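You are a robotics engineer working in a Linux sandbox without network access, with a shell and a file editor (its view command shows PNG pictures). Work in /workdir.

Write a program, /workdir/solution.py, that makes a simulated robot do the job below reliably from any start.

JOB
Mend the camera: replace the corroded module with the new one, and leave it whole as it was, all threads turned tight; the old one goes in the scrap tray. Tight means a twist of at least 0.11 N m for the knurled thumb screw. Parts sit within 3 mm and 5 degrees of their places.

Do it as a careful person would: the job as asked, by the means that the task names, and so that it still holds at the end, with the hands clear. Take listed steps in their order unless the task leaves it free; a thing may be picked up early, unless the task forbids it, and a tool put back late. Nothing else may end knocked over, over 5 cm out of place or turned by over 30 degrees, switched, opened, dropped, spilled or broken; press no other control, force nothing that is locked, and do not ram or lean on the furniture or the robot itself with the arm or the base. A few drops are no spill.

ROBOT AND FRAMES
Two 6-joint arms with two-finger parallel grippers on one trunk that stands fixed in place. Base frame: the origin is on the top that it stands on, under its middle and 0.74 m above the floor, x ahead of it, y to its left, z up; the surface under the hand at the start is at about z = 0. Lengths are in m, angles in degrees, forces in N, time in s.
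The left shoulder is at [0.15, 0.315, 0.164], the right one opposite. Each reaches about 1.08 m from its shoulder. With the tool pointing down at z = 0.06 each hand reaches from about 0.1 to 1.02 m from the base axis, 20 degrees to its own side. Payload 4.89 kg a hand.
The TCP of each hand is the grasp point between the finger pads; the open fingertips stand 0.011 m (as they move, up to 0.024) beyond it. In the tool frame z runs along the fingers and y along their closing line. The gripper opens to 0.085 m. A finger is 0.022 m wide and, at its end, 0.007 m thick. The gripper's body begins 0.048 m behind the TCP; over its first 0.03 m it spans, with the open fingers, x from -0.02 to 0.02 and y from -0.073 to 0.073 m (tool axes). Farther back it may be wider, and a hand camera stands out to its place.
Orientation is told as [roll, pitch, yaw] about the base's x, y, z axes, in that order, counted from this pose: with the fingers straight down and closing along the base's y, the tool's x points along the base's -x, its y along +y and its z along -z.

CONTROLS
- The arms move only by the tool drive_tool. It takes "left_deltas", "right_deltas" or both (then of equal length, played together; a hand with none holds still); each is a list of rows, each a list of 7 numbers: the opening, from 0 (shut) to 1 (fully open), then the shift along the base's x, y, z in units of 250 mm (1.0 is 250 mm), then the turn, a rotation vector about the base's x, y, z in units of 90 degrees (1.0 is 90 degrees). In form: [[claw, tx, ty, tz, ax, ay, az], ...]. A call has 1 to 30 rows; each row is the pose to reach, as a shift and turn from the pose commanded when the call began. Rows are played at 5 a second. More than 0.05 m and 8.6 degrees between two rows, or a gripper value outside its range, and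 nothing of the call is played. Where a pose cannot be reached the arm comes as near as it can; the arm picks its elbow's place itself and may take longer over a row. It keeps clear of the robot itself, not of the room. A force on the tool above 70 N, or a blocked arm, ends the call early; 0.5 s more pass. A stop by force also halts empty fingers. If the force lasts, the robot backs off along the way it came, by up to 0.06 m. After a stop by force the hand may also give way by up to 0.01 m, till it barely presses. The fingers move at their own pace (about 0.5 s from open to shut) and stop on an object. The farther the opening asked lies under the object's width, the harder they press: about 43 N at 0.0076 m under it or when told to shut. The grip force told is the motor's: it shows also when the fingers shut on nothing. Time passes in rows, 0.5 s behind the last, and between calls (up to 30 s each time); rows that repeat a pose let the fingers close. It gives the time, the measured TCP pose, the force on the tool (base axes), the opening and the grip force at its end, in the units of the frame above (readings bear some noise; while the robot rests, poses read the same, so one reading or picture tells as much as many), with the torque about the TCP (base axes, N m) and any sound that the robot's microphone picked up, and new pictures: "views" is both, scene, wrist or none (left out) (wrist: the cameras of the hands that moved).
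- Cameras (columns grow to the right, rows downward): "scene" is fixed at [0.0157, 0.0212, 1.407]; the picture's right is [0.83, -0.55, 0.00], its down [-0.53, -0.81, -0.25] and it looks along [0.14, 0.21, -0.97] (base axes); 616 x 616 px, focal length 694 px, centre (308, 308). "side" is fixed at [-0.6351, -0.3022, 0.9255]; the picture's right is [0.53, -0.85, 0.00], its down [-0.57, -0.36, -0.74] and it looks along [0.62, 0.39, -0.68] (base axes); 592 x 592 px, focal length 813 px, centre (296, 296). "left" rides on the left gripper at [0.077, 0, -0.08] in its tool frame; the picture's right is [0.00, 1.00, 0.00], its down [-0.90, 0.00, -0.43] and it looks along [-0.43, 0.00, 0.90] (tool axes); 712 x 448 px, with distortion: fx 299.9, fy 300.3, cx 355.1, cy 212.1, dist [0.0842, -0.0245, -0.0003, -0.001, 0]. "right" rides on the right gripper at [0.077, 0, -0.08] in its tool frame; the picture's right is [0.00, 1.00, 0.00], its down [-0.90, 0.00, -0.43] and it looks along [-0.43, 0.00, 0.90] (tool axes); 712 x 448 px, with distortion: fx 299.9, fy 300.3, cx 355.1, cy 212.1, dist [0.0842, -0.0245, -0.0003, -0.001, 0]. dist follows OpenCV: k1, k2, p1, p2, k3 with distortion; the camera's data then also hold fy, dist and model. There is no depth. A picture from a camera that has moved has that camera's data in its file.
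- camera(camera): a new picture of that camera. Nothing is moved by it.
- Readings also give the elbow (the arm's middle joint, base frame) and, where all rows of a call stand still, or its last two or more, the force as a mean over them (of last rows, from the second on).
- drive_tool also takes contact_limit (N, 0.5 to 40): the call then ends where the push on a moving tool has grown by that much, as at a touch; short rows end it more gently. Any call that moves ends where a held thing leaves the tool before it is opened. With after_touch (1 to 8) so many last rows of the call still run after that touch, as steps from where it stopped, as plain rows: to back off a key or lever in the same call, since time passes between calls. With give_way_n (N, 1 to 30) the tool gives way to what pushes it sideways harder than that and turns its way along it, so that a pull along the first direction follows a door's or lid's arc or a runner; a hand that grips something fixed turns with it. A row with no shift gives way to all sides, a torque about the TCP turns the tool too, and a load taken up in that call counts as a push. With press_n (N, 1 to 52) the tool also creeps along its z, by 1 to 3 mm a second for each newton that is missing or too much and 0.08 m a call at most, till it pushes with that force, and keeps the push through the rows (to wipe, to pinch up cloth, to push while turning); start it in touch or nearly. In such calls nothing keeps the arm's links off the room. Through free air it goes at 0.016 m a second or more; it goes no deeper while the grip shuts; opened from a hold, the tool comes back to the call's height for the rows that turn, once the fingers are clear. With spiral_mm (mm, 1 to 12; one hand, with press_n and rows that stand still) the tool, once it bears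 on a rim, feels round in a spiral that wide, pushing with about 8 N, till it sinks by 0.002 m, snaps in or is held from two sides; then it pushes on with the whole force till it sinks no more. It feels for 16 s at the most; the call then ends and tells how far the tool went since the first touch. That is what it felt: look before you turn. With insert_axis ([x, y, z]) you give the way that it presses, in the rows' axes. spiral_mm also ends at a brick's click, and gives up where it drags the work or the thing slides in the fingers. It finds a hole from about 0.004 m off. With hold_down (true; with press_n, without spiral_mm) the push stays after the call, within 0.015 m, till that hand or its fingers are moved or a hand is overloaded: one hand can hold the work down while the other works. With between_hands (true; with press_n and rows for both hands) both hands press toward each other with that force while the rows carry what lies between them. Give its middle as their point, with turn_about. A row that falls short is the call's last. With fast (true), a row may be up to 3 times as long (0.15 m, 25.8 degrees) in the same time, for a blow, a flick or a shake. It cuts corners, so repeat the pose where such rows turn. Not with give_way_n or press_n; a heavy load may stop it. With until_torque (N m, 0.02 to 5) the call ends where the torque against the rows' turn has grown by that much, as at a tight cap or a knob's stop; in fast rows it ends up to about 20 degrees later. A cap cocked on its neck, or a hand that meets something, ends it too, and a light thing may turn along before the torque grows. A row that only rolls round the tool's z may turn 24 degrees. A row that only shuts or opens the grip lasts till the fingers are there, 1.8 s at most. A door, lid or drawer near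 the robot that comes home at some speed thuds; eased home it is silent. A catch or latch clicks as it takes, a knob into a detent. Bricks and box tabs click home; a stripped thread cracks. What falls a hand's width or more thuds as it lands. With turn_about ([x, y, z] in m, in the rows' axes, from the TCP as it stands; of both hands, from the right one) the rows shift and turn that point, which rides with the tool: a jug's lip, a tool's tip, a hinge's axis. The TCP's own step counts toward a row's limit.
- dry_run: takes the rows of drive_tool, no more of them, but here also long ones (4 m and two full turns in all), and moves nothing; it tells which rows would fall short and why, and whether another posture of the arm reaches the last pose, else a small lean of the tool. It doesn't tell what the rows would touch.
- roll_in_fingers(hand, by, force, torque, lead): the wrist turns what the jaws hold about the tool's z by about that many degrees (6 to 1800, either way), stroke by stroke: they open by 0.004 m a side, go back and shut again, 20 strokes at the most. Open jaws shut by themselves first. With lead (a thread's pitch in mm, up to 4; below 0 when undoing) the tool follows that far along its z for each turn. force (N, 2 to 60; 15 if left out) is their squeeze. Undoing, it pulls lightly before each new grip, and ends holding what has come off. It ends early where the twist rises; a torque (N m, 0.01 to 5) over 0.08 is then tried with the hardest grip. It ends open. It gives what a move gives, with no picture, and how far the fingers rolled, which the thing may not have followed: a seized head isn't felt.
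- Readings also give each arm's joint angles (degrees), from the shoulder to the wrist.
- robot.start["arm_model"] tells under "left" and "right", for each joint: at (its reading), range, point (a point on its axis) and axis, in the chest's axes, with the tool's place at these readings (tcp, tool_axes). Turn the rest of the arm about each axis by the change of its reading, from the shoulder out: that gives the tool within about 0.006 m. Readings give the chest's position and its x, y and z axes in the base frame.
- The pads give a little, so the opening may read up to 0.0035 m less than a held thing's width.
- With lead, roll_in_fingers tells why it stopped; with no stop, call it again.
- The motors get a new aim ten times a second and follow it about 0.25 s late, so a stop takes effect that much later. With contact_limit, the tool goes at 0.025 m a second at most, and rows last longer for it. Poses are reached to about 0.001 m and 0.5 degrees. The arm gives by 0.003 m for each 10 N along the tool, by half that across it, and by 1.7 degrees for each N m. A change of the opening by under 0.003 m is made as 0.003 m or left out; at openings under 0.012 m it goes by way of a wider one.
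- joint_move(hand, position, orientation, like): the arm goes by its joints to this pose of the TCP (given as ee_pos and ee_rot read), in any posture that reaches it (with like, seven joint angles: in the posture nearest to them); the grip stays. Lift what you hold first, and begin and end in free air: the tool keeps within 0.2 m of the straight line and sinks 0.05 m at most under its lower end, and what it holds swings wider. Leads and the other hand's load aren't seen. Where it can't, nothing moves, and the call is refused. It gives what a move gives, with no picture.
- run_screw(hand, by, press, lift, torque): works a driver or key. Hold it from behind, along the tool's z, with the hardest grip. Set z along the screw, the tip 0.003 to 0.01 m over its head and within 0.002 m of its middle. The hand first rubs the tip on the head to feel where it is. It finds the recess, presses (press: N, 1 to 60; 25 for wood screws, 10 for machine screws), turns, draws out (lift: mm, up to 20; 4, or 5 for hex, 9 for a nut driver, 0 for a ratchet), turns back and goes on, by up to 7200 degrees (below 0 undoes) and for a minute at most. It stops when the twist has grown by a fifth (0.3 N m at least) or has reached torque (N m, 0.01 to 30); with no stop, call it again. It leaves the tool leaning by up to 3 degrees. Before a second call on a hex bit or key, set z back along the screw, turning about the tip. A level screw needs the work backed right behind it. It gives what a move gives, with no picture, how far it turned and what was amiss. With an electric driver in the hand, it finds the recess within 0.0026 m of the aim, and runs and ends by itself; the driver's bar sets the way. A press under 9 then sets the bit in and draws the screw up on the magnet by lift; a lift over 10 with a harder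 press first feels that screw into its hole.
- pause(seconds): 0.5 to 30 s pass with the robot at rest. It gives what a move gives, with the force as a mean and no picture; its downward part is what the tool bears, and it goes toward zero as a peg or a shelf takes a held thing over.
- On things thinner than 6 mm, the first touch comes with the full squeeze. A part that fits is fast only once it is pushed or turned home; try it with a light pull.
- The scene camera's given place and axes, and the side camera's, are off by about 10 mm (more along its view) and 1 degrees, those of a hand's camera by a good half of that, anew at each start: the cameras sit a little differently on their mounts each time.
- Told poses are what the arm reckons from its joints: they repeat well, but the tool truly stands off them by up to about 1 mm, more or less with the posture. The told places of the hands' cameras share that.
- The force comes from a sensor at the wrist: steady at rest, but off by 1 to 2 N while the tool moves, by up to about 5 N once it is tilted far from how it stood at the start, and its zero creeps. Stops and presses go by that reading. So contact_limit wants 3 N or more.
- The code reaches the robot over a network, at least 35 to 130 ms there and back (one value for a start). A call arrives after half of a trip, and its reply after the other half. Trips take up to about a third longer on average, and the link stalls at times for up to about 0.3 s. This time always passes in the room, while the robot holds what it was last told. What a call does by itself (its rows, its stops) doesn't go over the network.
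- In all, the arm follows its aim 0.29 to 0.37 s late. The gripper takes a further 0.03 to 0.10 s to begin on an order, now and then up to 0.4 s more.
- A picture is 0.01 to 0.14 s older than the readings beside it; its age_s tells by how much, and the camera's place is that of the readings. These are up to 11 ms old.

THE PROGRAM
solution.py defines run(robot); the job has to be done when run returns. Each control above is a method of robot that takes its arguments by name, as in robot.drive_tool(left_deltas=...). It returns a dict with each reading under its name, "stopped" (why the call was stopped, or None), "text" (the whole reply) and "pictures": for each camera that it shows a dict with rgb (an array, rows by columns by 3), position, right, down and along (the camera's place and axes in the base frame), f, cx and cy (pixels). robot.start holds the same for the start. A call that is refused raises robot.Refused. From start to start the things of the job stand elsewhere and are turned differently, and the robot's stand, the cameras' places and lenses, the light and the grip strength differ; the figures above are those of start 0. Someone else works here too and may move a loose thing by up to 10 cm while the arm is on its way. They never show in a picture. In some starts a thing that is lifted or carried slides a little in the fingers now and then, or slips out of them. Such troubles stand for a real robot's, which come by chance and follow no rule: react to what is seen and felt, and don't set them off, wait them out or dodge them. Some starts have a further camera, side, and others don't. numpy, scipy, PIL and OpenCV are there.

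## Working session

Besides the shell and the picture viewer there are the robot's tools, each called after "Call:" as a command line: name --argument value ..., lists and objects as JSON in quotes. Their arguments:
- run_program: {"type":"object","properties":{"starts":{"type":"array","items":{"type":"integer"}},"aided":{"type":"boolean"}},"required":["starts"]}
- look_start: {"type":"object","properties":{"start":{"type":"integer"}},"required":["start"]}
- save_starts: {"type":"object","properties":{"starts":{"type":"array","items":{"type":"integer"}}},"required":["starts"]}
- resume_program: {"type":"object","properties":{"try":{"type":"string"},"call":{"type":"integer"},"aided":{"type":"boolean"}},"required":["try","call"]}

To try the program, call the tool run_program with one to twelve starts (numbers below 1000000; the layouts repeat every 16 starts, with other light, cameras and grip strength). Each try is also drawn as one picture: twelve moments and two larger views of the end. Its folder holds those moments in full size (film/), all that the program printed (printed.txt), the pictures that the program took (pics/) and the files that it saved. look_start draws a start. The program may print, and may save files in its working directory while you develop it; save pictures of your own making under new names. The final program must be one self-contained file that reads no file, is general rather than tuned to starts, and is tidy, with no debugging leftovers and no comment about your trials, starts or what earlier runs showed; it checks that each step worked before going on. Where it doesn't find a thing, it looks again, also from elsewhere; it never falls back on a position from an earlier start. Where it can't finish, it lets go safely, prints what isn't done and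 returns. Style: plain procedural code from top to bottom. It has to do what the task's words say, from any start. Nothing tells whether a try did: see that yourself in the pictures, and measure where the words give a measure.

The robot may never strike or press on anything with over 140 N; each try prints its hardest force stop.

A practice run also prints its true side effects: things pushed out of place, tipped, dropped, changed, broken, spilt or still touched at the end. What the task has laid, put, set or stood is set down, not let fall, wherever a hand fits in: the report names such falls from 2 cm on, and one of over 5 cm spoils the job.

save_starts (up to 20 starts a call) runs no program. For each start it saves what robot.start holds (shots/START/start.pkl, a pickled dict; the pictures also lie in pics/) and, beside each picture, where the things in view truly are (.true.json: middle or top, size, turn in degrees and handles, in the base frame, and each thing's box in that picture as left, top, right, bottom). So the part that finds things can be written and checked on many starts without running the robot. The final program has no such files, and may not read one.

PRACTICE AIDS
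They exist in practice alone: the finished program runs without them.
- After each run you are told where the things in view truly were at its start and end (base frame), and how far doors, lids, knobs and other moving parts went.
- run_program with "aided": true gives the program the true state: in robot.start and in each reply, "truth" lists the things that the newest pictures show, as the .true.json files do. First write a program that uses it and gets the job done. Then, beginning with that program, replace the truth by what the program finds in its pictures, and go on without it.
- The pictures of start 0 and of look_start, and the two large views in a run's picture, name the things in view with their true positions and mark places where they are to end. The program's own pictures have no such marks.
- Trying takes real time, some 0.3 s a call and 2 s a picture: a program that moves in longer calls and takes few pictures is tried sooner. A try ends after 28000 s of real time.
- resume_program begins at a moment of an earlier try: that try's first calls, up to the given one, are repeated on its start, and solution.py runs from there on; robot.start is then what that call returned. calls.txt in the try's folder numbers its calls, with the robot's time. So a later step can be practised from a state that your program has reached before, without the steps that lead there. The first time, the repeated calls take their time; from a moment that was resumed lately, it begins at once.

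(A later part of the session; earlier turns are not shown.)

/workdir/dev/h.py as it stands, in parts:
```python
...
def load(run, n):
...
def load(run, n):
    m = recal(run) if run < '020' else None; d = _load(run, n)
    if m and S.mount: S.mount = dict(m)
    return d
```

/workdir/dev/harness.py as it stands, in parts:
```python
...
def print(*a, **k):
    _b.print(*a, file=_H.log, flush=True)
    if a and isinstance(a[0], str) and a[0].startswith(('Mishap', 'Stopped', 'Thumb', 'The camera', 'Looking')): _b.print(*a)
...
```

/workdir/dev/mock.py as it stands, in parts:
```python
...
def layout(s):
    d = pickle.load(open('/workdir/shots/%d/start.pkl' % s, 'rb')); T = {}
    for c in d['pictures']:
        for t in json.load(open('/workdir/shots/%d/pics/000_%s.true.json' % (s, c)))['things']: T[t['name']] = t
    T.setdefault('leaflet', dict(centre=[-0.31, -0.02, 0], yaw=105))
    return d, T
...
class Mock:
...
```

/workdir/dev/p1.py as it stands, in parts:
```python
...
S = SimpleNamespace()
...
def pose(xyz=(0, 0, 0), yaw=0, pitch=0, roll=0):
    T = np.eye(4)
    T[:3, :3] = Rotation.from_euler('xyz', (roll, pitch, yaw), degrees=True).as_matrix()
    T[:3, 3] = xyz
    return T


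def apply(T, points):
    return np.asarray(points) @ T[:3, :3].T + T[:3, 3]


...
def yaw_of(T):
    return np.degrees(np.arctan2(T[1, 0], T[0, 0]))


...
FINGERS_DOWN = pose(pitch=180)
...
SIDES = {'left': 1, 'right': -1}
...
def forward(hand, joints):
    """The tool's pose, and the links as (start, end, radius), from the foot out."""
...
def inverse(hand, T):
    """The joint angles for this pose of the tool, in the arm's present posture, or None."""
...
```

View /workdir/runs/020_start20/film.png

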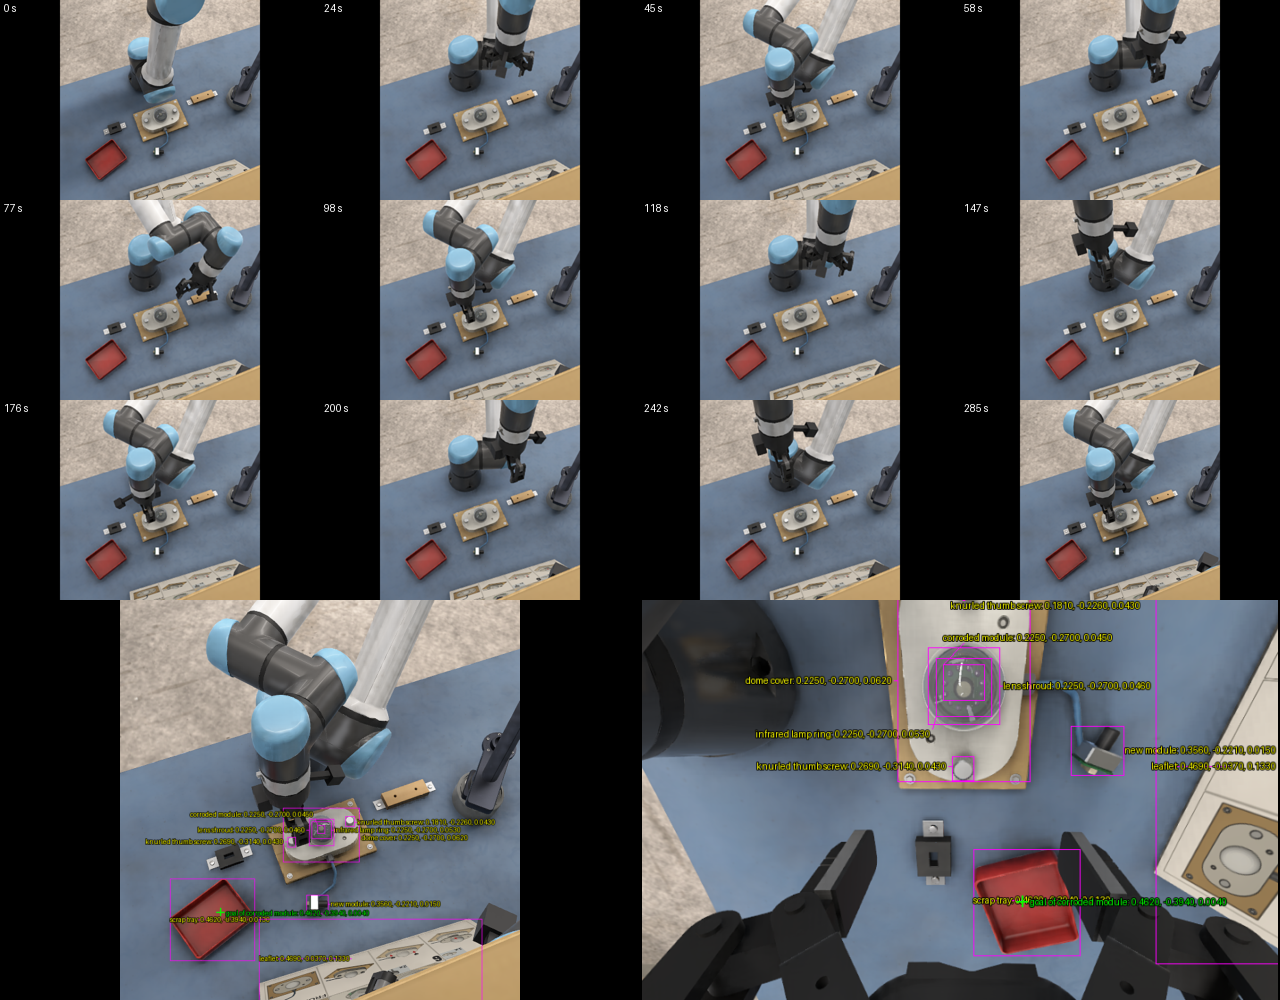

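```bash
cd /workdir; ls runs/020_start20/pics | head; python3 - <<'E'
import cv2,numpy as np,glob
ims=[]
for s in (20,26,31):
    for c in ('scene','side'):
        f=sorted(glob.glob('/workdir/runs/020_start%d/pics/*%s.png'%(s,c))) or glob.glob('/workdir/shots/%d/pics/000_%s.png'%(s%16,c))
        if f: ims.append(cv2.resize(cv2.imread(f[0]),(560,560))); print(s,c,f[0])
while len(ims)<6: ims.append(ims[0]*0)
cv2.imwrite('/tmp/o.png',np.vstack([np.hstack(ims[:3]),np.hstack(ims[3:6])]))
E
```

```text
000_left.json
000_left.png
000_right.json
000_right.png
000_scene.json
000_scene.png
000_side.json
000_side.png
005_right.json
005_right.png
20 scene /workdir/runs/020_start20/pics/000_scene.png
20 side /workdir/runs/020_start20/pics/000_side.png
26 scene /workdir/runs/020_start26/pics/000_scene.png
26 side /workdir/runs/020_start26/pics/000_side.png
31 scene /workdir/runs/020_start31/pics/000_scene.png
31 side /workdir/runs/020_start31/pics/000_side.png
```

View /tmp/o.png

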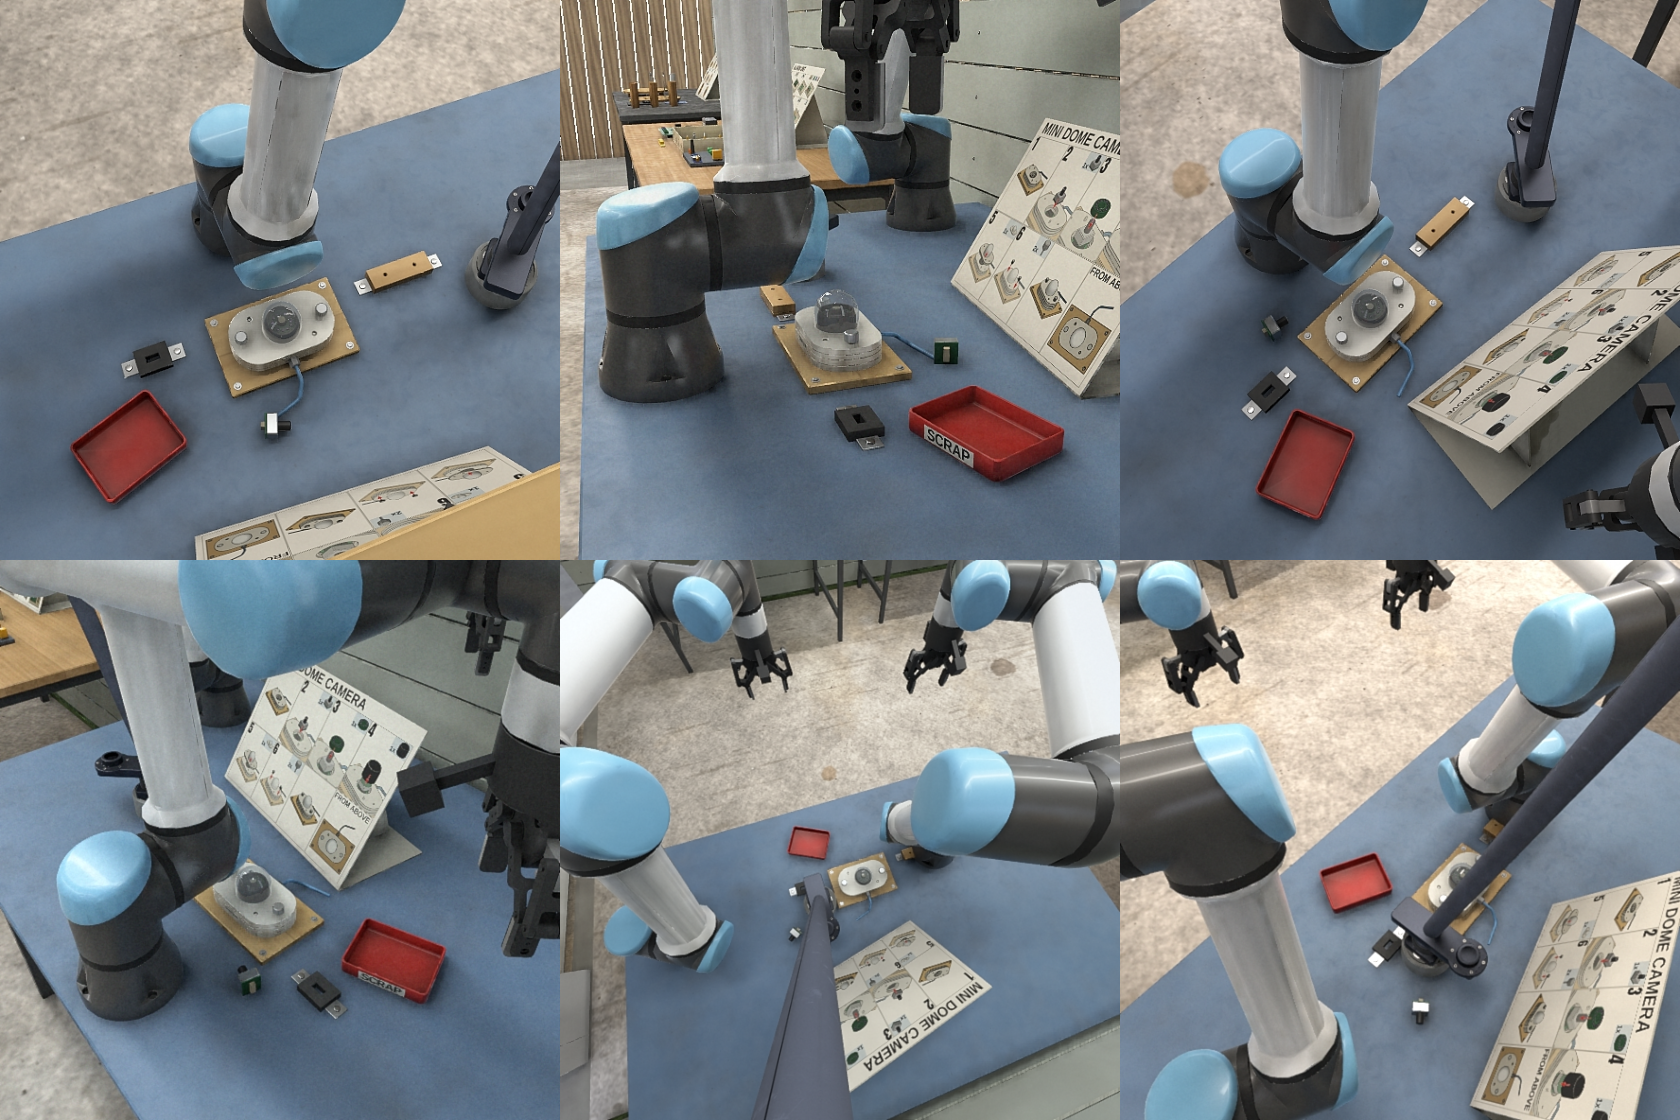

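```bash
cd /workdir; cat > /tmp/a.py <<'E'
exec(open('/workdir/dev/h.py').read())
for run,n,hand,p,r in (('020_start20',8,'left',[0.5565, -0.0166, 0.4754],0),('020_start26',8,'left',[0.4484, 0.0772, 0.4763],-17.7),('020_start31',20,'right',[-0.2931, -0.7148, 0.5814],-137.8)):
    d=load(run,n); B=S.things['board']
    j=inverse(hand,pose(p,r)@FINGERS_DOWN); print(run,'board',B[:3,3],yaw_of(B))
    for a,b,rad in forward(hand,j)[1][3:]: print('   ',apply(inv(B),a),apply(inv(B),b),rad)
d=load('020_start20',8); B=S.things['board']
j=json.load(open('/workdir/runs/020_start20/pics/000_scene.json')); print({k:v for k,v in j.items()})
im=cv2.imread('/workdir/runs/020_start20/pics/000_scene.png').astype(int); H,W=im.shape[:2]
tan=(im[...,2]-im[...,0]>55)&(im[...,2]>150)
C=np.array(j['position']); R=np.c_[j['right'],j['down'],j['along']]
for u in (400,450,500,550,610):
    v=H-1
    while tan[v,u]: v-=1
    ray=R@np.array([(u-j['cx'])/j['f'],(v-j['cy'])/j['f'],1])
    print(u,v,[np.round(apply(inv(B),C+ray*(z-C[2])/ray[2]),3) for z in (0.6,0.7,0.8,0.9)])
print('cam',apply(inv(B),C))
E
python3 /tmp/a.py
```

```text
020_start20 board [ 0.216 -0.252  0.   ] -44.48451336700704
    [-0.352  0.276  0.54 ] [-0.391  0.421  0.54 ] 0.062
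    [-0.391  0.421  0.54 ] [-0.051  0.504  0.717] 0.042
    [-0.055  0.518  0.717] [-0.018  0.381  0.717] 0.045
    [-0.033  0.377  0.717] [0.078 0.406 0.717] 0.045
    [0.078 0.406 0.732] [0.078 0.406 0.607] 0.041
020_start26 board [ 0.214 -0.27   0.   ] -43.6880318787253
    [-0.514  0.259  0.588] [-0.558  0.402  0.588] 0.062
    [-0.558  0.402  0.588] [-0.203  0.505  0.718] 0.042
    [-0.208  0.519  0.718] [-0.165  0.383  0.718] 0.045
    [-0.18   0.379  0.718] [-0.07   0.413  0.718] 0.045
    [-0.07   0.413  0.733] [-0.07   0.413  0.608] 0.041
020_start31 board [ 0.032 -0.15   0.   ] 90.09791743224402
    [-0.419 -0.061  0.588] [-0.281 -0.003  0.588] 0.062
    [-0.281 -0.003  0.588] [-0.409  0.283  0.823] 0.042
    [-0.395  0.289  0.823] [-0.526  0.234  0.823] 0.045
    [-0.52   0.22   0.823] [-0.564  0.326  0.823] 0.045
    [-0.564  0.326  0.838] [-0.564  0.326  0.713] 0.041
{'position': [0.6022, -0.1211, 0.9807], 'right': [-0.4037, 0.9149, 0.0], 'down': [0.8193, 0.3616, -0.445], 'along': [-0.4071, -0.1797, -0.8955], 'f': 776.6, 'cx': 308.0, 'cy': 308.0, 'age_s': 0.035}
400 597 [array([0.13 , 0.342, 0.6  ]), array([0.144, 0.348, 0.7  ]), array([0.158, 0.354, 0.8  ]), array([0.173, 0.359, 0.9  ])]
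450 576 [array([0.104, 0.343, 0.6  ]), array([0.125, 0.348, 0.7  ]), array([0.146, 0.354, 0.8  ]), array([0.167, 0.359, 0.9  ])]
500 556 [array([0.078, 0.343, 0.6  ]), array([0.106, 0.349, 0.7  ]), array([0.134, 0.354, 0.8  ]), array([0.162, 0.36 , 0.9  ])]
550 534 [array([0.051, 0.343, 0.6  ]), array([0.086, 0.349, 0.7  ]), array([0.121, 0.354, 0.8  ]), array([0.156, 0.36 , 0.9  ])]
610 510 [array([0.019, 0.344, 0.6  ]), array([0.062, 0.349, 0.7  ]), array([0.106, 0.354, 0.8  ]), array([0.149, 0.36 , 0.9  ])]
cam [0.184 0.364 0.981]
```

```bash
cd /workdir; cat > /tmp/b.py <<'E'
import sys
sys.argv=['x']
exec(open('/workdir/dev/mock.py').read().split("if __name__")[0])
import glob,os
# which saved pictures should see the space above the back of the bench?
out=[]
for s in sorted(int(os.path.basename(p)) for p in glob.glob('/workdir/shots/*')):
    m=Mock.__new__(Mock); d,T=layout(s)
    if 'dome cover' not in T: continue
    t=T['dome cover']; B=pose((*t['centre'][:2],0),t['yaw'])
    if (inv(B)@[*T['leaflet']['centre'],1])[1]<0: B=B@pose(yaw=180)
    for c,p in d['pictures'].items():
        P=apply(B,[(x,y,0.85) for x in np.arange(-.8,.81,.1) for y in (0.35,0.45,0.55)])
        q=(P-p['position'])@np.c_[p['right'],p['down'],p['along']]
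        u=q[:,0]/q[:,2]*p['f']+p['cx']; v=q[:,1]/q[:,2]*p['f']+p['cy']; H,W=p['rgb'].shape[:2]
        k=((q[:,2]>0)&(u>0)&(u<W)&(v>0)&(v<H)).sum()
        if k: out.append((s,c,int(k)))
    print(s, np.round([apply(inv(B),(0.06,y,0))[:2] for y in (0.42,-0.42)],2).tolist(), [np.round(apply(inv(B),d[h+'_ee_pos']),2).tolist() for h in SIDES])
print(out)
E
python3 /tmp/b.py
```

```text
0 [[-0.09, -0.22], [0.5, 0.37]] [[-0.51, -0.06, 0.32], [-0.05, 0.28, 0.34]]
1 [[-0.6, 0.37], [-0.01, -0.22]] [[-0.04, 0.27, 0.33], [0.42, -0.3, 0.35]]
2 [[-0.22, -0.06], [0.62, -0.06]] [[-0.38, 0.36, 0.29], [0.48, 0.39, 0.29]]
3 [[-0.6, 0.37], [-0.01, -0.22]] [[-0.05, 0.28, 0.32], [0.43, -0.0, 0.35]]
4 [[-0.6, 0.37], [-0.01, -0.22]] [[-0.04, 0.27, 0.36], [0.27, 0.01, 0.31]]
5 [[-0.65, 0.37], [-0.06, -0.22]] [[-0.12, 0.3, 0.27], [0.2, -0.05, 0.28]]
6 [[-0.65, 0.37], [-0.06, -0.22]] [[-0.05, 0.36, 0.3], [0.38, -0.3, 0.34]]
7 [[-0.6, 0.37], [-0.01, -0.22]] [[0.03, 0.32, 0.27], [0.42, -0.3, 0.33]]
8 [[-0.56, 0.37], [0.04, -0.22]] [[0.09, 0.3, 0.33], [0.36, 0.29, 0.27]]
9 [[-0.6, 0.37], [-0.01, -0.22]] [[0.04, 0.3, 0.32], [0.43, -0.3, 0.27]]
10 [[-0.6, 0.37], [-0.01, -0.22]] [[-0.05, 0.28, 0.35], [0.35, 0.0, 0.36]]
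11 [[0.01, -0.22], [0.6, 0.37]] [[-0.42, -0.02, 0.27], [-0.02, 0.33, 0.29]]
12 [[0.01, -0.22], [0.6, 0.37]] [[-0.43, -0.01, 0.32], [-0.01, 0.34, 0.29]]
13 [[0.01, -0.22], [0.6, 0.37]] [[-0.45, -0.0, 0.29], [0.06, 0.29, 0.33]]
14 [[-0.56, 0.37], [0.04, -0.22]] [[0.01, 0.27, 0.33], [0.36, 0.29, 0.27]]
15 [[0.57, -0.03], [-0.27, -0.03]] [[0.13, -0.44, 0.27], [-0.48, -0.48, 0.29]]
[]
```

```bash
cd /workdir; ls; wc -l dev/*.py; cat dev/p1.py
```

```text
__pycache__
bak
dev
pics
runs
shots
solution.py
start0
     1 dev/_resume.py
    36 dev/ba.py
    23 dev/bench.py
     1 dev/drops.py
    35 dev/e1.py
    53 dev/e10.py
    26 dev/e2.py
    21 dev/e3.py
    39 dev/e4.py
    42 dev/e5.py
    15 dev/e6.py
    27 dev/e7.py
    32 dev/e8.py
    32 dev/e9.py
     4 dev/ed.py
    61 dev/h.py
    86 dev/harness.py
    22 dev/held.py
    39 dev/k1.py
    13 dev/k2.py
    51 dev/k3.py
    60 dev/kin.py
     7 dev/l1.py
    12 dev/l2.py
    17 dev/l3.py
     8 dev/l4.py
    77 dev/lib0.py
   161 dev/mock.py
    16 dev/mont.py
   357 dev/p1.py
   316 dev/p2.py
   961 dev/p3.py
     8 dev/res.py
    35 dev/shape.py
    24 dev/t1.py
    39 dev/t2.py
    32 dev/t3.py
    25 dev/t4.py
    14 dev/v1.py
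    47 dev/vis.py
    34 dev/x1.py
  2909 total
"""Mend the dome camera: open it, scrap the corroded module, plug in the new one, close it up.

Poses are 4 x 4 matrices in the base frame, lengths are in m (in mm where things are described),
angles in degrees. Every thing is described by a few solids, which serve both to find it in
pictures and to keep the arms off it.
"""
from itertools import islice
from types import SimpleNamespace

import cv2
import numpy as np
from numpy.linalg import inv, norm
from scipy.optimize import least_squares
from scipy.spatial.transform import Rotation

S = SimpleNamespace()
UP = np.array([0.0, 0.0, 1.0])


class Trouble(Exception):
    """A step did not work."""


# ---------------------------------------------------------------- poses

def pose(xyz=(0, 0, 0), yaw=0, pitch=0, roll=0):
    T = np.eye(4)
    T[:3, :3] = Rotation.from_euler('xyz', (roll, pitch, yaw), degrees=True).as_matrix()
    T[:3, 3] = xyz
    return T


def apply(T, points):
    return np.asarray(points) @ T[:3, :3].T + T[:3, 3]


def nudged(T, shift=(0, 0, 0), turn=(0, 0, 0)):
    """T, shifted and turned (a rotation vector) about its own origin, in the base's axes."""
    T = T.copy()
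    T[:3, :3] = Rotation.from_rotvec(turn, degrees=True).as_matrix() @ T[:3, :3]
    T[:3, 3] += shift
    return T


def difference(A, B):
    """The shift and the turn that lead from A to B."""
    return B[:3, 3] - A[:3, 3], Rotation.from_matrix(B[:3, :3] @ A[:3, :3].T).as_rotvec(degrees=True)


def close(A, B, distance, angle):
    shift, turn = difference(A, B)
    return norm(shift) < distance and norm(turn) < angle


def yaw_of(T):
    return np.degrees(np.arctan2(T[1, 0], T[0, 0]))


def wrapped(angle, period=360):
    return (angle + period / 2) % period - period / 2


def backed(tool, distance):
    tool = tool.copy()
    tool[:3, 3] -= distance * tool[:3, 2]
    return tool


FINGERS_DOWN = pose(pitch=180)


# ---------------------------------------------------------------- the things

def solid(colour, length, width, low, high, x=0, y=0, corner=0, edge=None, frame=np.eye(4)):
    """An upright box with rounded corners. edge: its 'rim' or its 'outline' shows crisply."""
    half, corner = np.array([length, width, high - low]) / 2000, corner / 1000
    place = frame @ pose(np.array([x, y, (low + high) / 2]) / 1000)
    arc = np.radians(np.linspace(0, 90, 11 if corner else 1))
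    quarter = half[:2] - corner + corner * np.c_[np.cos(arc), np.sin(arc)]
    rim = np.unique(np.vstack([quarter * (i, j) for i in (1, -1) for j in (1, -1)]).round(7), axis=0)
    points = apply(place, np.vstack([np.c_[rim, np.full(len(rim), z)] for z in (half[2], -half[2])]))
    edge = {None: None, 'rim': points[:len(rim)], 'outline': points}[edge]
    return SimpleNamespace(colour=colour, half=half, corner=corner, place=place, points=points, edge=edge)


def disc(colour, diameter, low, high, **more):
    return solid(colour, diameter, diameter, low, high, corner=diameter / 2, **more)


def tapered(colour, *profile):
    """A round solid with these (diameter, height) from the bottom up."""
    whole = disc(colour, profile[0][0], profile[0][1], profile[-1][1])
    whole.points = whole.edge = np.vstack([disc(colour, size, z, z, edge='rim').edge for size, z in profile])
    return whole


def placed(solids, T):
    return [SimpleNamespace(**{**vars(s), 'place': T @ s.place, 'points': apply(T, s.points),
                               'edge': None if s.edge is None else apply(T, s.edge)}) for s in solids]


def module(colour):
    return [solid('any', 17.5, 7.5, -21, -15), solid('green', 30, 30, -15, -13, edge='outline'),
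            solid(colour, 30, 30, -13, 2.5, edge='outline'), disc('dark', 13, 2.5, 21, edge='outline')]


SCREWS = (-0.062, 0.062)
MODELS = {
    'table': [solid('table', 1460, 880, -40, 0, y=135)],
    'wall': [solid(None, 4000, 200, -700, 2000, y=690)],
    'board': [solid('wood', 200, 130, 0, 12, edge='rim'),
              solid('white', 156, 90, 12, 34, corner=40, edge='rim'), disc(None, 54, 33, 34.5),
              disc(None, 7, 34, 41, x=-40, y=27), disc(None, 7, 34, 41, x=40, y=-27),
              solid('any', 17, 14, 12, 30, y=51), solid(None, 16, 42, 0, 24, x=3, y=80, corner=7),
              solid(None, 64, 12, 0, 7, frame=pose((0.036, 0.106, 0), 18))],
    'fittings': [solid('wood', 100, 34, 0, 18, x=-210, y=-33), solid('any', 146, 24, 0, 5, x=-210, y=-33),
                 solid('dark', 50, 40, 0, 12, x=190, y=-33), solid('any', 96, 24, 0, 5, x=190, y=-33)],
    'cover': [solid('white', 156, 90, 0, 8, corner=40, edge='rim'), disc(None, 58, 8, 35), disc(None, 55, 35, 46),
              disc(None, 42, 46, 55), disc(None, 17, 8, 28, x=-62), disc(None, 17, 8, 28, x=62),
              disc(None, 6.6, 8, 8.1, x=-40, y=27, edge='rim'), disc(None, 6.6, 8, 8.1, x=40, y=-27, edge='rim')],
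    'shroud': [tapered('dark', (50, 0), (50, 22), (45.5, 36)), disc('hollow', 40.5, 36, 36.1, edge='rim')],
    'ring': [disc('green', 38, 0, 9.6, edge='outline'), disc(None, 33, 9.6, 9.7), disc(None, 14.8, 9.7, 9.8, edge='rim')],
    'old module': module('rust'),
    'new module': module('metal'),
    'tray': [solid('red', 130, 100, 0, 4, corner=6)]
            + [solid('red', 3, 100, 0, 25, x=x) for x in (-63.5, 63.5)]
            + [solid('red', 130, 3, 0, 25, y=y) for y in (-48.5, 48.5)],
    'leaflet': [solid('any', 420, 2, 0, 297, frame=pose((0, -0.0965, 0), roll=-26.8)),
                solid('any', 420, 2, 0, 272, frame=pose((0, 0.0965, 0), roll=12.6))],
    'unseen': [solid(None, 1200, 460, 0, 265, y=360)],
    'stand': [disc(None, 100, 0, 45), solid(None, 190, 56, 45, 102, x=-35),
              disc(None, 38, 0, 900, frame=pose((-0.006, 0, 0.1), pitch=-12.4)),
              disc(None, 152, 0, 100, x=60, y=420), disc(None, 152, 0, 100, x=60, y=-420)],
}
MODULES, ROUND = ('old module', 'new module'), ('shroud', 'ring')
BERTH = {'table': 0.0005, 'wall': 0.03, 'leaflet': 0.015, 'unseen': 0.01, 'stand': 0.008}
SEATS = {'cover': 0.034, 'shroud': 0.028, 'ring': 0.048, 'old module': 0.045, 'new module': 0.045}


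def corners_of(name, T):
    return apply(T, np.vstack([s.points for s in MODELS[name]]))


def seat(name):
    return S.things['board'] @ pose((0, 0, SEATS[name]))


def seated(name):
    return name in SEATS and name in S.things and close(S.things[name], seat(name), 0.003, 181)


# ---------------------------------------------------------------- the arms

SIDES = {'left': 1, 'right': -1}
UPPER_ARM, FOREARM, OFFSET, WRIST = 0.425, 0.392, 0.134, (0.127, 0.1, 0.242)
JOINT_RANGE = np.array([(-166, 166), (-91, 108), (8, 161), (-62, 269), (-166, 166), (-172, 172)])
OWN_BERTHS = (0.028, 0.022, 0.033)
OPEN = 0.085


def other(hand):
    return 'right' if hand == 'left' else 'left'


def measured(hand):
    roll, pitch, yaw = S.reply[hand + '_ee_rot']
    return pose(S.reply[hand + '_ee_pos'], yaw, pitch, roll) @ FINGERS_DOWN


def forward(hand, joints):
    """The tool's pose, and the links as (start, end, radius), from the foot out."""
    q1, q2, q4, q5, q6, q7 = np.radians(joints)
    s = SIDES[hand]
    out, aside = np.array([np.cos(q1), -s * np.sin(q1), 0]), np.array([-np.sin(q1), -s * np.cos(q1), 0])
    base = S.base[hand]
    elbow = base + UPPER_ARM * (np.sin(q2) * out + np.cos(q2) * UP)
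    first = elbow + FOREARM * (np.sin(q2 + q4) * out + np.cos(q2 + q4) * UP) + (OFFSET - WRIST[0]) * aside
    second = first + WRIST[0] * aside
    axis = np.cos(q2 + q4 - q5) * out - np.sin(q2 + q4 - q5) * UP
    third = second + WRIST[1] * axis
    z = np.cos(q6) * aside + s * np.sin(q6) * np.cross(axis, aside)
    x = -np.cos(q7) * axis - s * np.sin(q7) * np.cross(axis, z)
    T = np.eye(4)
    T[:3] = np.c_[x, np.cross(z, x), z, third + WRIST[2] * z]
    return T, [(base - 0.1 * UP, base, 0.062), (base, base + 0.15 * aside, 0.062),
               (base + 0.138 * aside, elbow + 0.138 * aside, 0.054), (elbow + 0.15 * aside, elbow, 0.062),
               (elbow, first, 0.042), (first - 0.015 * aside, second, 0.045),
               (second - 0.015 * axis, third, 0.045), (third - 0.015 * z, third + 0.11 * z, 0.041)]


def inverse(hand, T):
    """The joint angles for this pose of the tool, in the arm's present posture, or None."""
    mirror = np.array([1, SIDES[hand], 1])
    x, z = T[:3, 0] * mirror, T[:3, 2] * mirror
    wrist = (T[:3, 3] - S.base[hand]) * mirror - WRIST[2] * z
    if norm(wrist[:2]) < OFFSET + 0.02:
        return None
    heading = np.arctan2(wrist[1], wrist[0]) + np.arcsin(OFFSET / norm(wrist[:2]))
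    out, aside = np.array([np.cos(heading), np.sin(heading), 0]), np.array([np.sin(heading), -np.cos(heading), 0])
    square = np.cross(aside, z)
    if norm(square) < 0.25:
        return None
    axis = np.sign(S.reply[hand + '_joint angles'][5]) * square / norm(square)
    u, v = (wrist - WRIST[1] * axis) @ out, wrist[2] - WRIST[1] * axis[2]
    bend = (u * u + v * v - UPPER_ARM ** 2 - FOREARM ** 2) / (2 * UPPER_ARM * FOREARM)
    if abs(bend) > 1:
        return None
    q4 = np.arccos(bend)
    q2 = np.arctan2(u, v) - np.arctan2(FOREARM * np.sin(q4), UPPER_ARM + FOREARM * bend)
    joints = np.degrees([-heading, q2, q4, q2 + q4 + np.arctan2(axis[2], axis @ out),
                         np.arctan2(square @ axis, aside @ z), np.arctan2(-x @ np.cross(axis, z), -x @ axis)])
    joints[0], joints[3] = wrapped(joints[0]), wrapped(joints[3] - 105) + 105
    return joints if ((joints > JOINT_RANGE[:, 0]) & (joints < JOINT_RANGE[:, 1])).all() else None


def joints_now(hand):
    joints = inverse(hand, measured(hand))
    return np.delete(S.reply[hand + '_joint angles'], 2) if joints is None else joints


def fingertips(width):
    """How far the fingertips stand beyond the TCP at this opening."""
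    return np.sqrt(0.057 ** 2 - (width / 2 - 0.0055) ** 2) - 0.0324


def hand_balls(width):
    """The gripper with its camera as balls (x, y, z, radius) in the tool's frame."""
    tip, half = fingertips(width), width / 2
    finger = [(x, half + 0.0035 + 0.0005 * k, tip - 0.0035 - 0.006 * k, 0.0035 + 0.0005 * k)
              for x in (-0.0075, 0, 0.0075) for k in range(6)]
    finger += [(x, half + 0.013 + (0.045 - 0.7 * half) * k, tip - 0.046 - (0.024 + tip) * k, 0.013)
               for x in (-0.008, 0.008) for k in (0, 0.33, 0.66, 1)]
    body = [(0, y, z, 0.022) for y in (-0.025, 0, 0.025) for z in (-0.068, -0.088)]
    body += [(0, 0, -0.115, 0.039), (-0.038, 0, -0.088, 0.022), (-0.038, 0, -0.106, 0.022),
             (0.083, 0, -0.094, 0.02), (0.055, 0, -0.108, 0.01)]
    return np.vstack([finger, np.array(finger) * (1, -1, 1, 1), body])


def balls_along(start, end, radius):
    count = int(norm(np.subtract(end, start)) / max(0.6 * radius, 0.012)) + 2
    return np.c_[np.linspace(start, end, count), np.full(count, radius)]


def arm_balls(hand, joints, width, load=()):
    """Balls for each link and, last, for the gripper with its load."""
    T, links = forward(hand, joints)
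    gripper = np.vstack([hand_balls(width), *load])
    return [balls_along(*link) for link in links] + [np.c_[apply(T, gripper[:, :3]), gripper[:, 3]]]


def carried(name, in_tool):
    points = np.vstack([apply(in_tool, s.points[::1 + len(s.points) // 20]) for s in MODELS[name]])
    return [np.c_[points, np.full(len(points), 0.001)]]


# ---------------------------------------------------------------- keeping clear

def surroundings(hand, skip=()):
    """What this hand has to keep off. An arm that is still at work counts as parked."""
    names = [name for name in S.things if name not in skip]
    solids = [s for name in names for s in MODELS[name]]
    idle = other(hand)
    joints = joints_now(idle) if hand == S.hand else S.parked[idle]
    return SimpleNamespace(
        frames=np.array([inv(S.things[name] @ s.place)[:3] for name in names for s in MODELS[name]]),
        cores=np.array([s.half - (s.corner, s.corner, 0) for s in solids])[:, :, None],
        corners=np.array([s.corner for s in solids])[:, None],
        starts=np.cumsum([0] + [len(MODELS[name]) for name in names[:-1]]),
        berths=np.array([BERTH.get(name, 0) for name in names]),
        arm=np.vstack(arm_balls(idle, joints, OPEN)))


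def distances(room, balls):
    """The distance of each ball from each thing, less the berth that the thing is given."""
    over = np.abs(room.frames[:, :, :3] @ balls[:, :3].T + room.frames[:, :, 3:]) - room.cores
    flat = np.hypot(*np.maximum(over[:, :2], 0).swapaxes(0, 1)) + np.minimum(over[:, :2].max(1), 0) - room.corners
    gap = np.hypot(np.maximum(flat, 0), np.maximum(over[:, 2], 0)) + np.minimum(np.maximum(flat, over[:, 2]), 0)
    return np.minimum.reduceat(gap - balls[:, 3], room.starts) - room.berths[:, None]


def apart(first, second):
    squares = (first[:, :3] ** 2).sum(1)[:, None] + (second[:, :3] ** 2).sum(1) - 2 * first[:, :3] @ second[:, :3].T
    return (np.sqrt(np.abs(squares)) - first[:, 3:] - second[:, 3]).min()


def gaps(room, hand, joints, width, load=()):
    """The room left to each thing, to the other arm and to the arm itself."""
    links = arm_balls(hand, joints, width, load)
    moving, outer = np.vstack(links[2:]), np.vstack(links[5:])
    own = min(apart(outer, links[k]) - berth for k, berth in enumerate(OWN_BERTHS))
    return np.r_[distances(room, moving).min(1), apart(moving, room.arm) - 0.035 - S.caution, own - S.caution,
                 apart(links[8], links[4]) - 0.013]


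def crowding(room, hand, T, width, load=()):
    """0 where the arm has plenty of room in this pose, more where it has little, inf where it has none.

    With no opening given, the pose is only aimed at, to push, and only the robot itself can be in its way.
    """
    joints = inverse(hand, T)
    if joints is None:
        return np.inf
    left = gaps(room, hand, joints, width, load) if width else gaps(room, hand, joints, OPEN / 2)[-3:]
    return np.exp(-left / 0.012).sum() if left.min() > 0 else np.inf


def choose(options, skip=(), hands=None, most=60):
    """The first hand that can do any of the options (cost, checks, result), and its best result.

    The checks are (pose, opening, load) for each pose that the hand has to take.
    """
    options = sorted(options, key=lambda option: option[0])
    for hand in hands or S.hands:
        room, now, known, found = surroundings(hand, skip), joints_now(hand), {}, []
        for cost, checks, result in options:
            for T, width, load in checks:
                key = (T.tobytes(), width, len(load))
                if key not in known:
                    known[key] = crowding(room, hand, T, width, load)
                cost += known[key]
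                if cost == np.inf:
                    break
            else:
                way = np.array([now] + [inverse(hand, check[0]) for check in checks])
                found.append((cost + np.abs(np.diff(way, axis=0)).max(1).sum() / 400, result))
                if len(found) == most:
                    break
        if found:
            return hand, min(found, key=lambda entry: entry[0])[1]
    return None, None


def between(hand, start, end):
    """Joint angles on the straight way from start to end, about 1 cm and 3 degrees apart."""
    reach = norm(forward(hand, start)[0][:3, 3] - forward(hand, end)[0][:3, 3])
    return np.linspace(start, end, int(max(reach / 0.01, np.abs(end - start).max() / 3)) + 2)


def route(hand, start, end, width, load):
    """Stops in joint space, with a clear straight way from each to the next."""
    room = surroundings(hand)
    ends = [forward(hand, joints)[0] for joints in (start, end)]
    need = np.minimum.reduce([gaps(room, hand, joints, width, load) for joints in (start, end)])
    need = np.minimum(need - 0.002, 0.008)
    for attempt in range(600):
        stops, spread = [start], min(0.03 + 0.004 * attempt, 0.3)
        for T in ends * (attempt > 0):
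            outward = (T[:3, 3] - S.base[hand]) * (1, 1, 0)
            shift = UP * S.random.uniform(0, 1) + outward / norm(outward) * S.random.uniform(-0.2 - spread * 2, 0.7)
            shift = UP if attempt < 6 else shift + S.random.normal(0, 0.2, 3) * (1, 1, 0)
            stops.append(inverse(hand, nudged(T, shift * (0.02 * attempt if attempt < 6 else spread))))
        stops.append(end)
        if all(stop is not None for stop in stops):
            way = np.vstack([between(hand, a, b) for a, b in zip(stops, stops[1:])])
            if all((gaps(room, hand, joints, width, load) > need).all() for joints in S.random.permutation(way)):
                return stops
    raise Trouble('there is no clear way for the %s arm' % hand)
```

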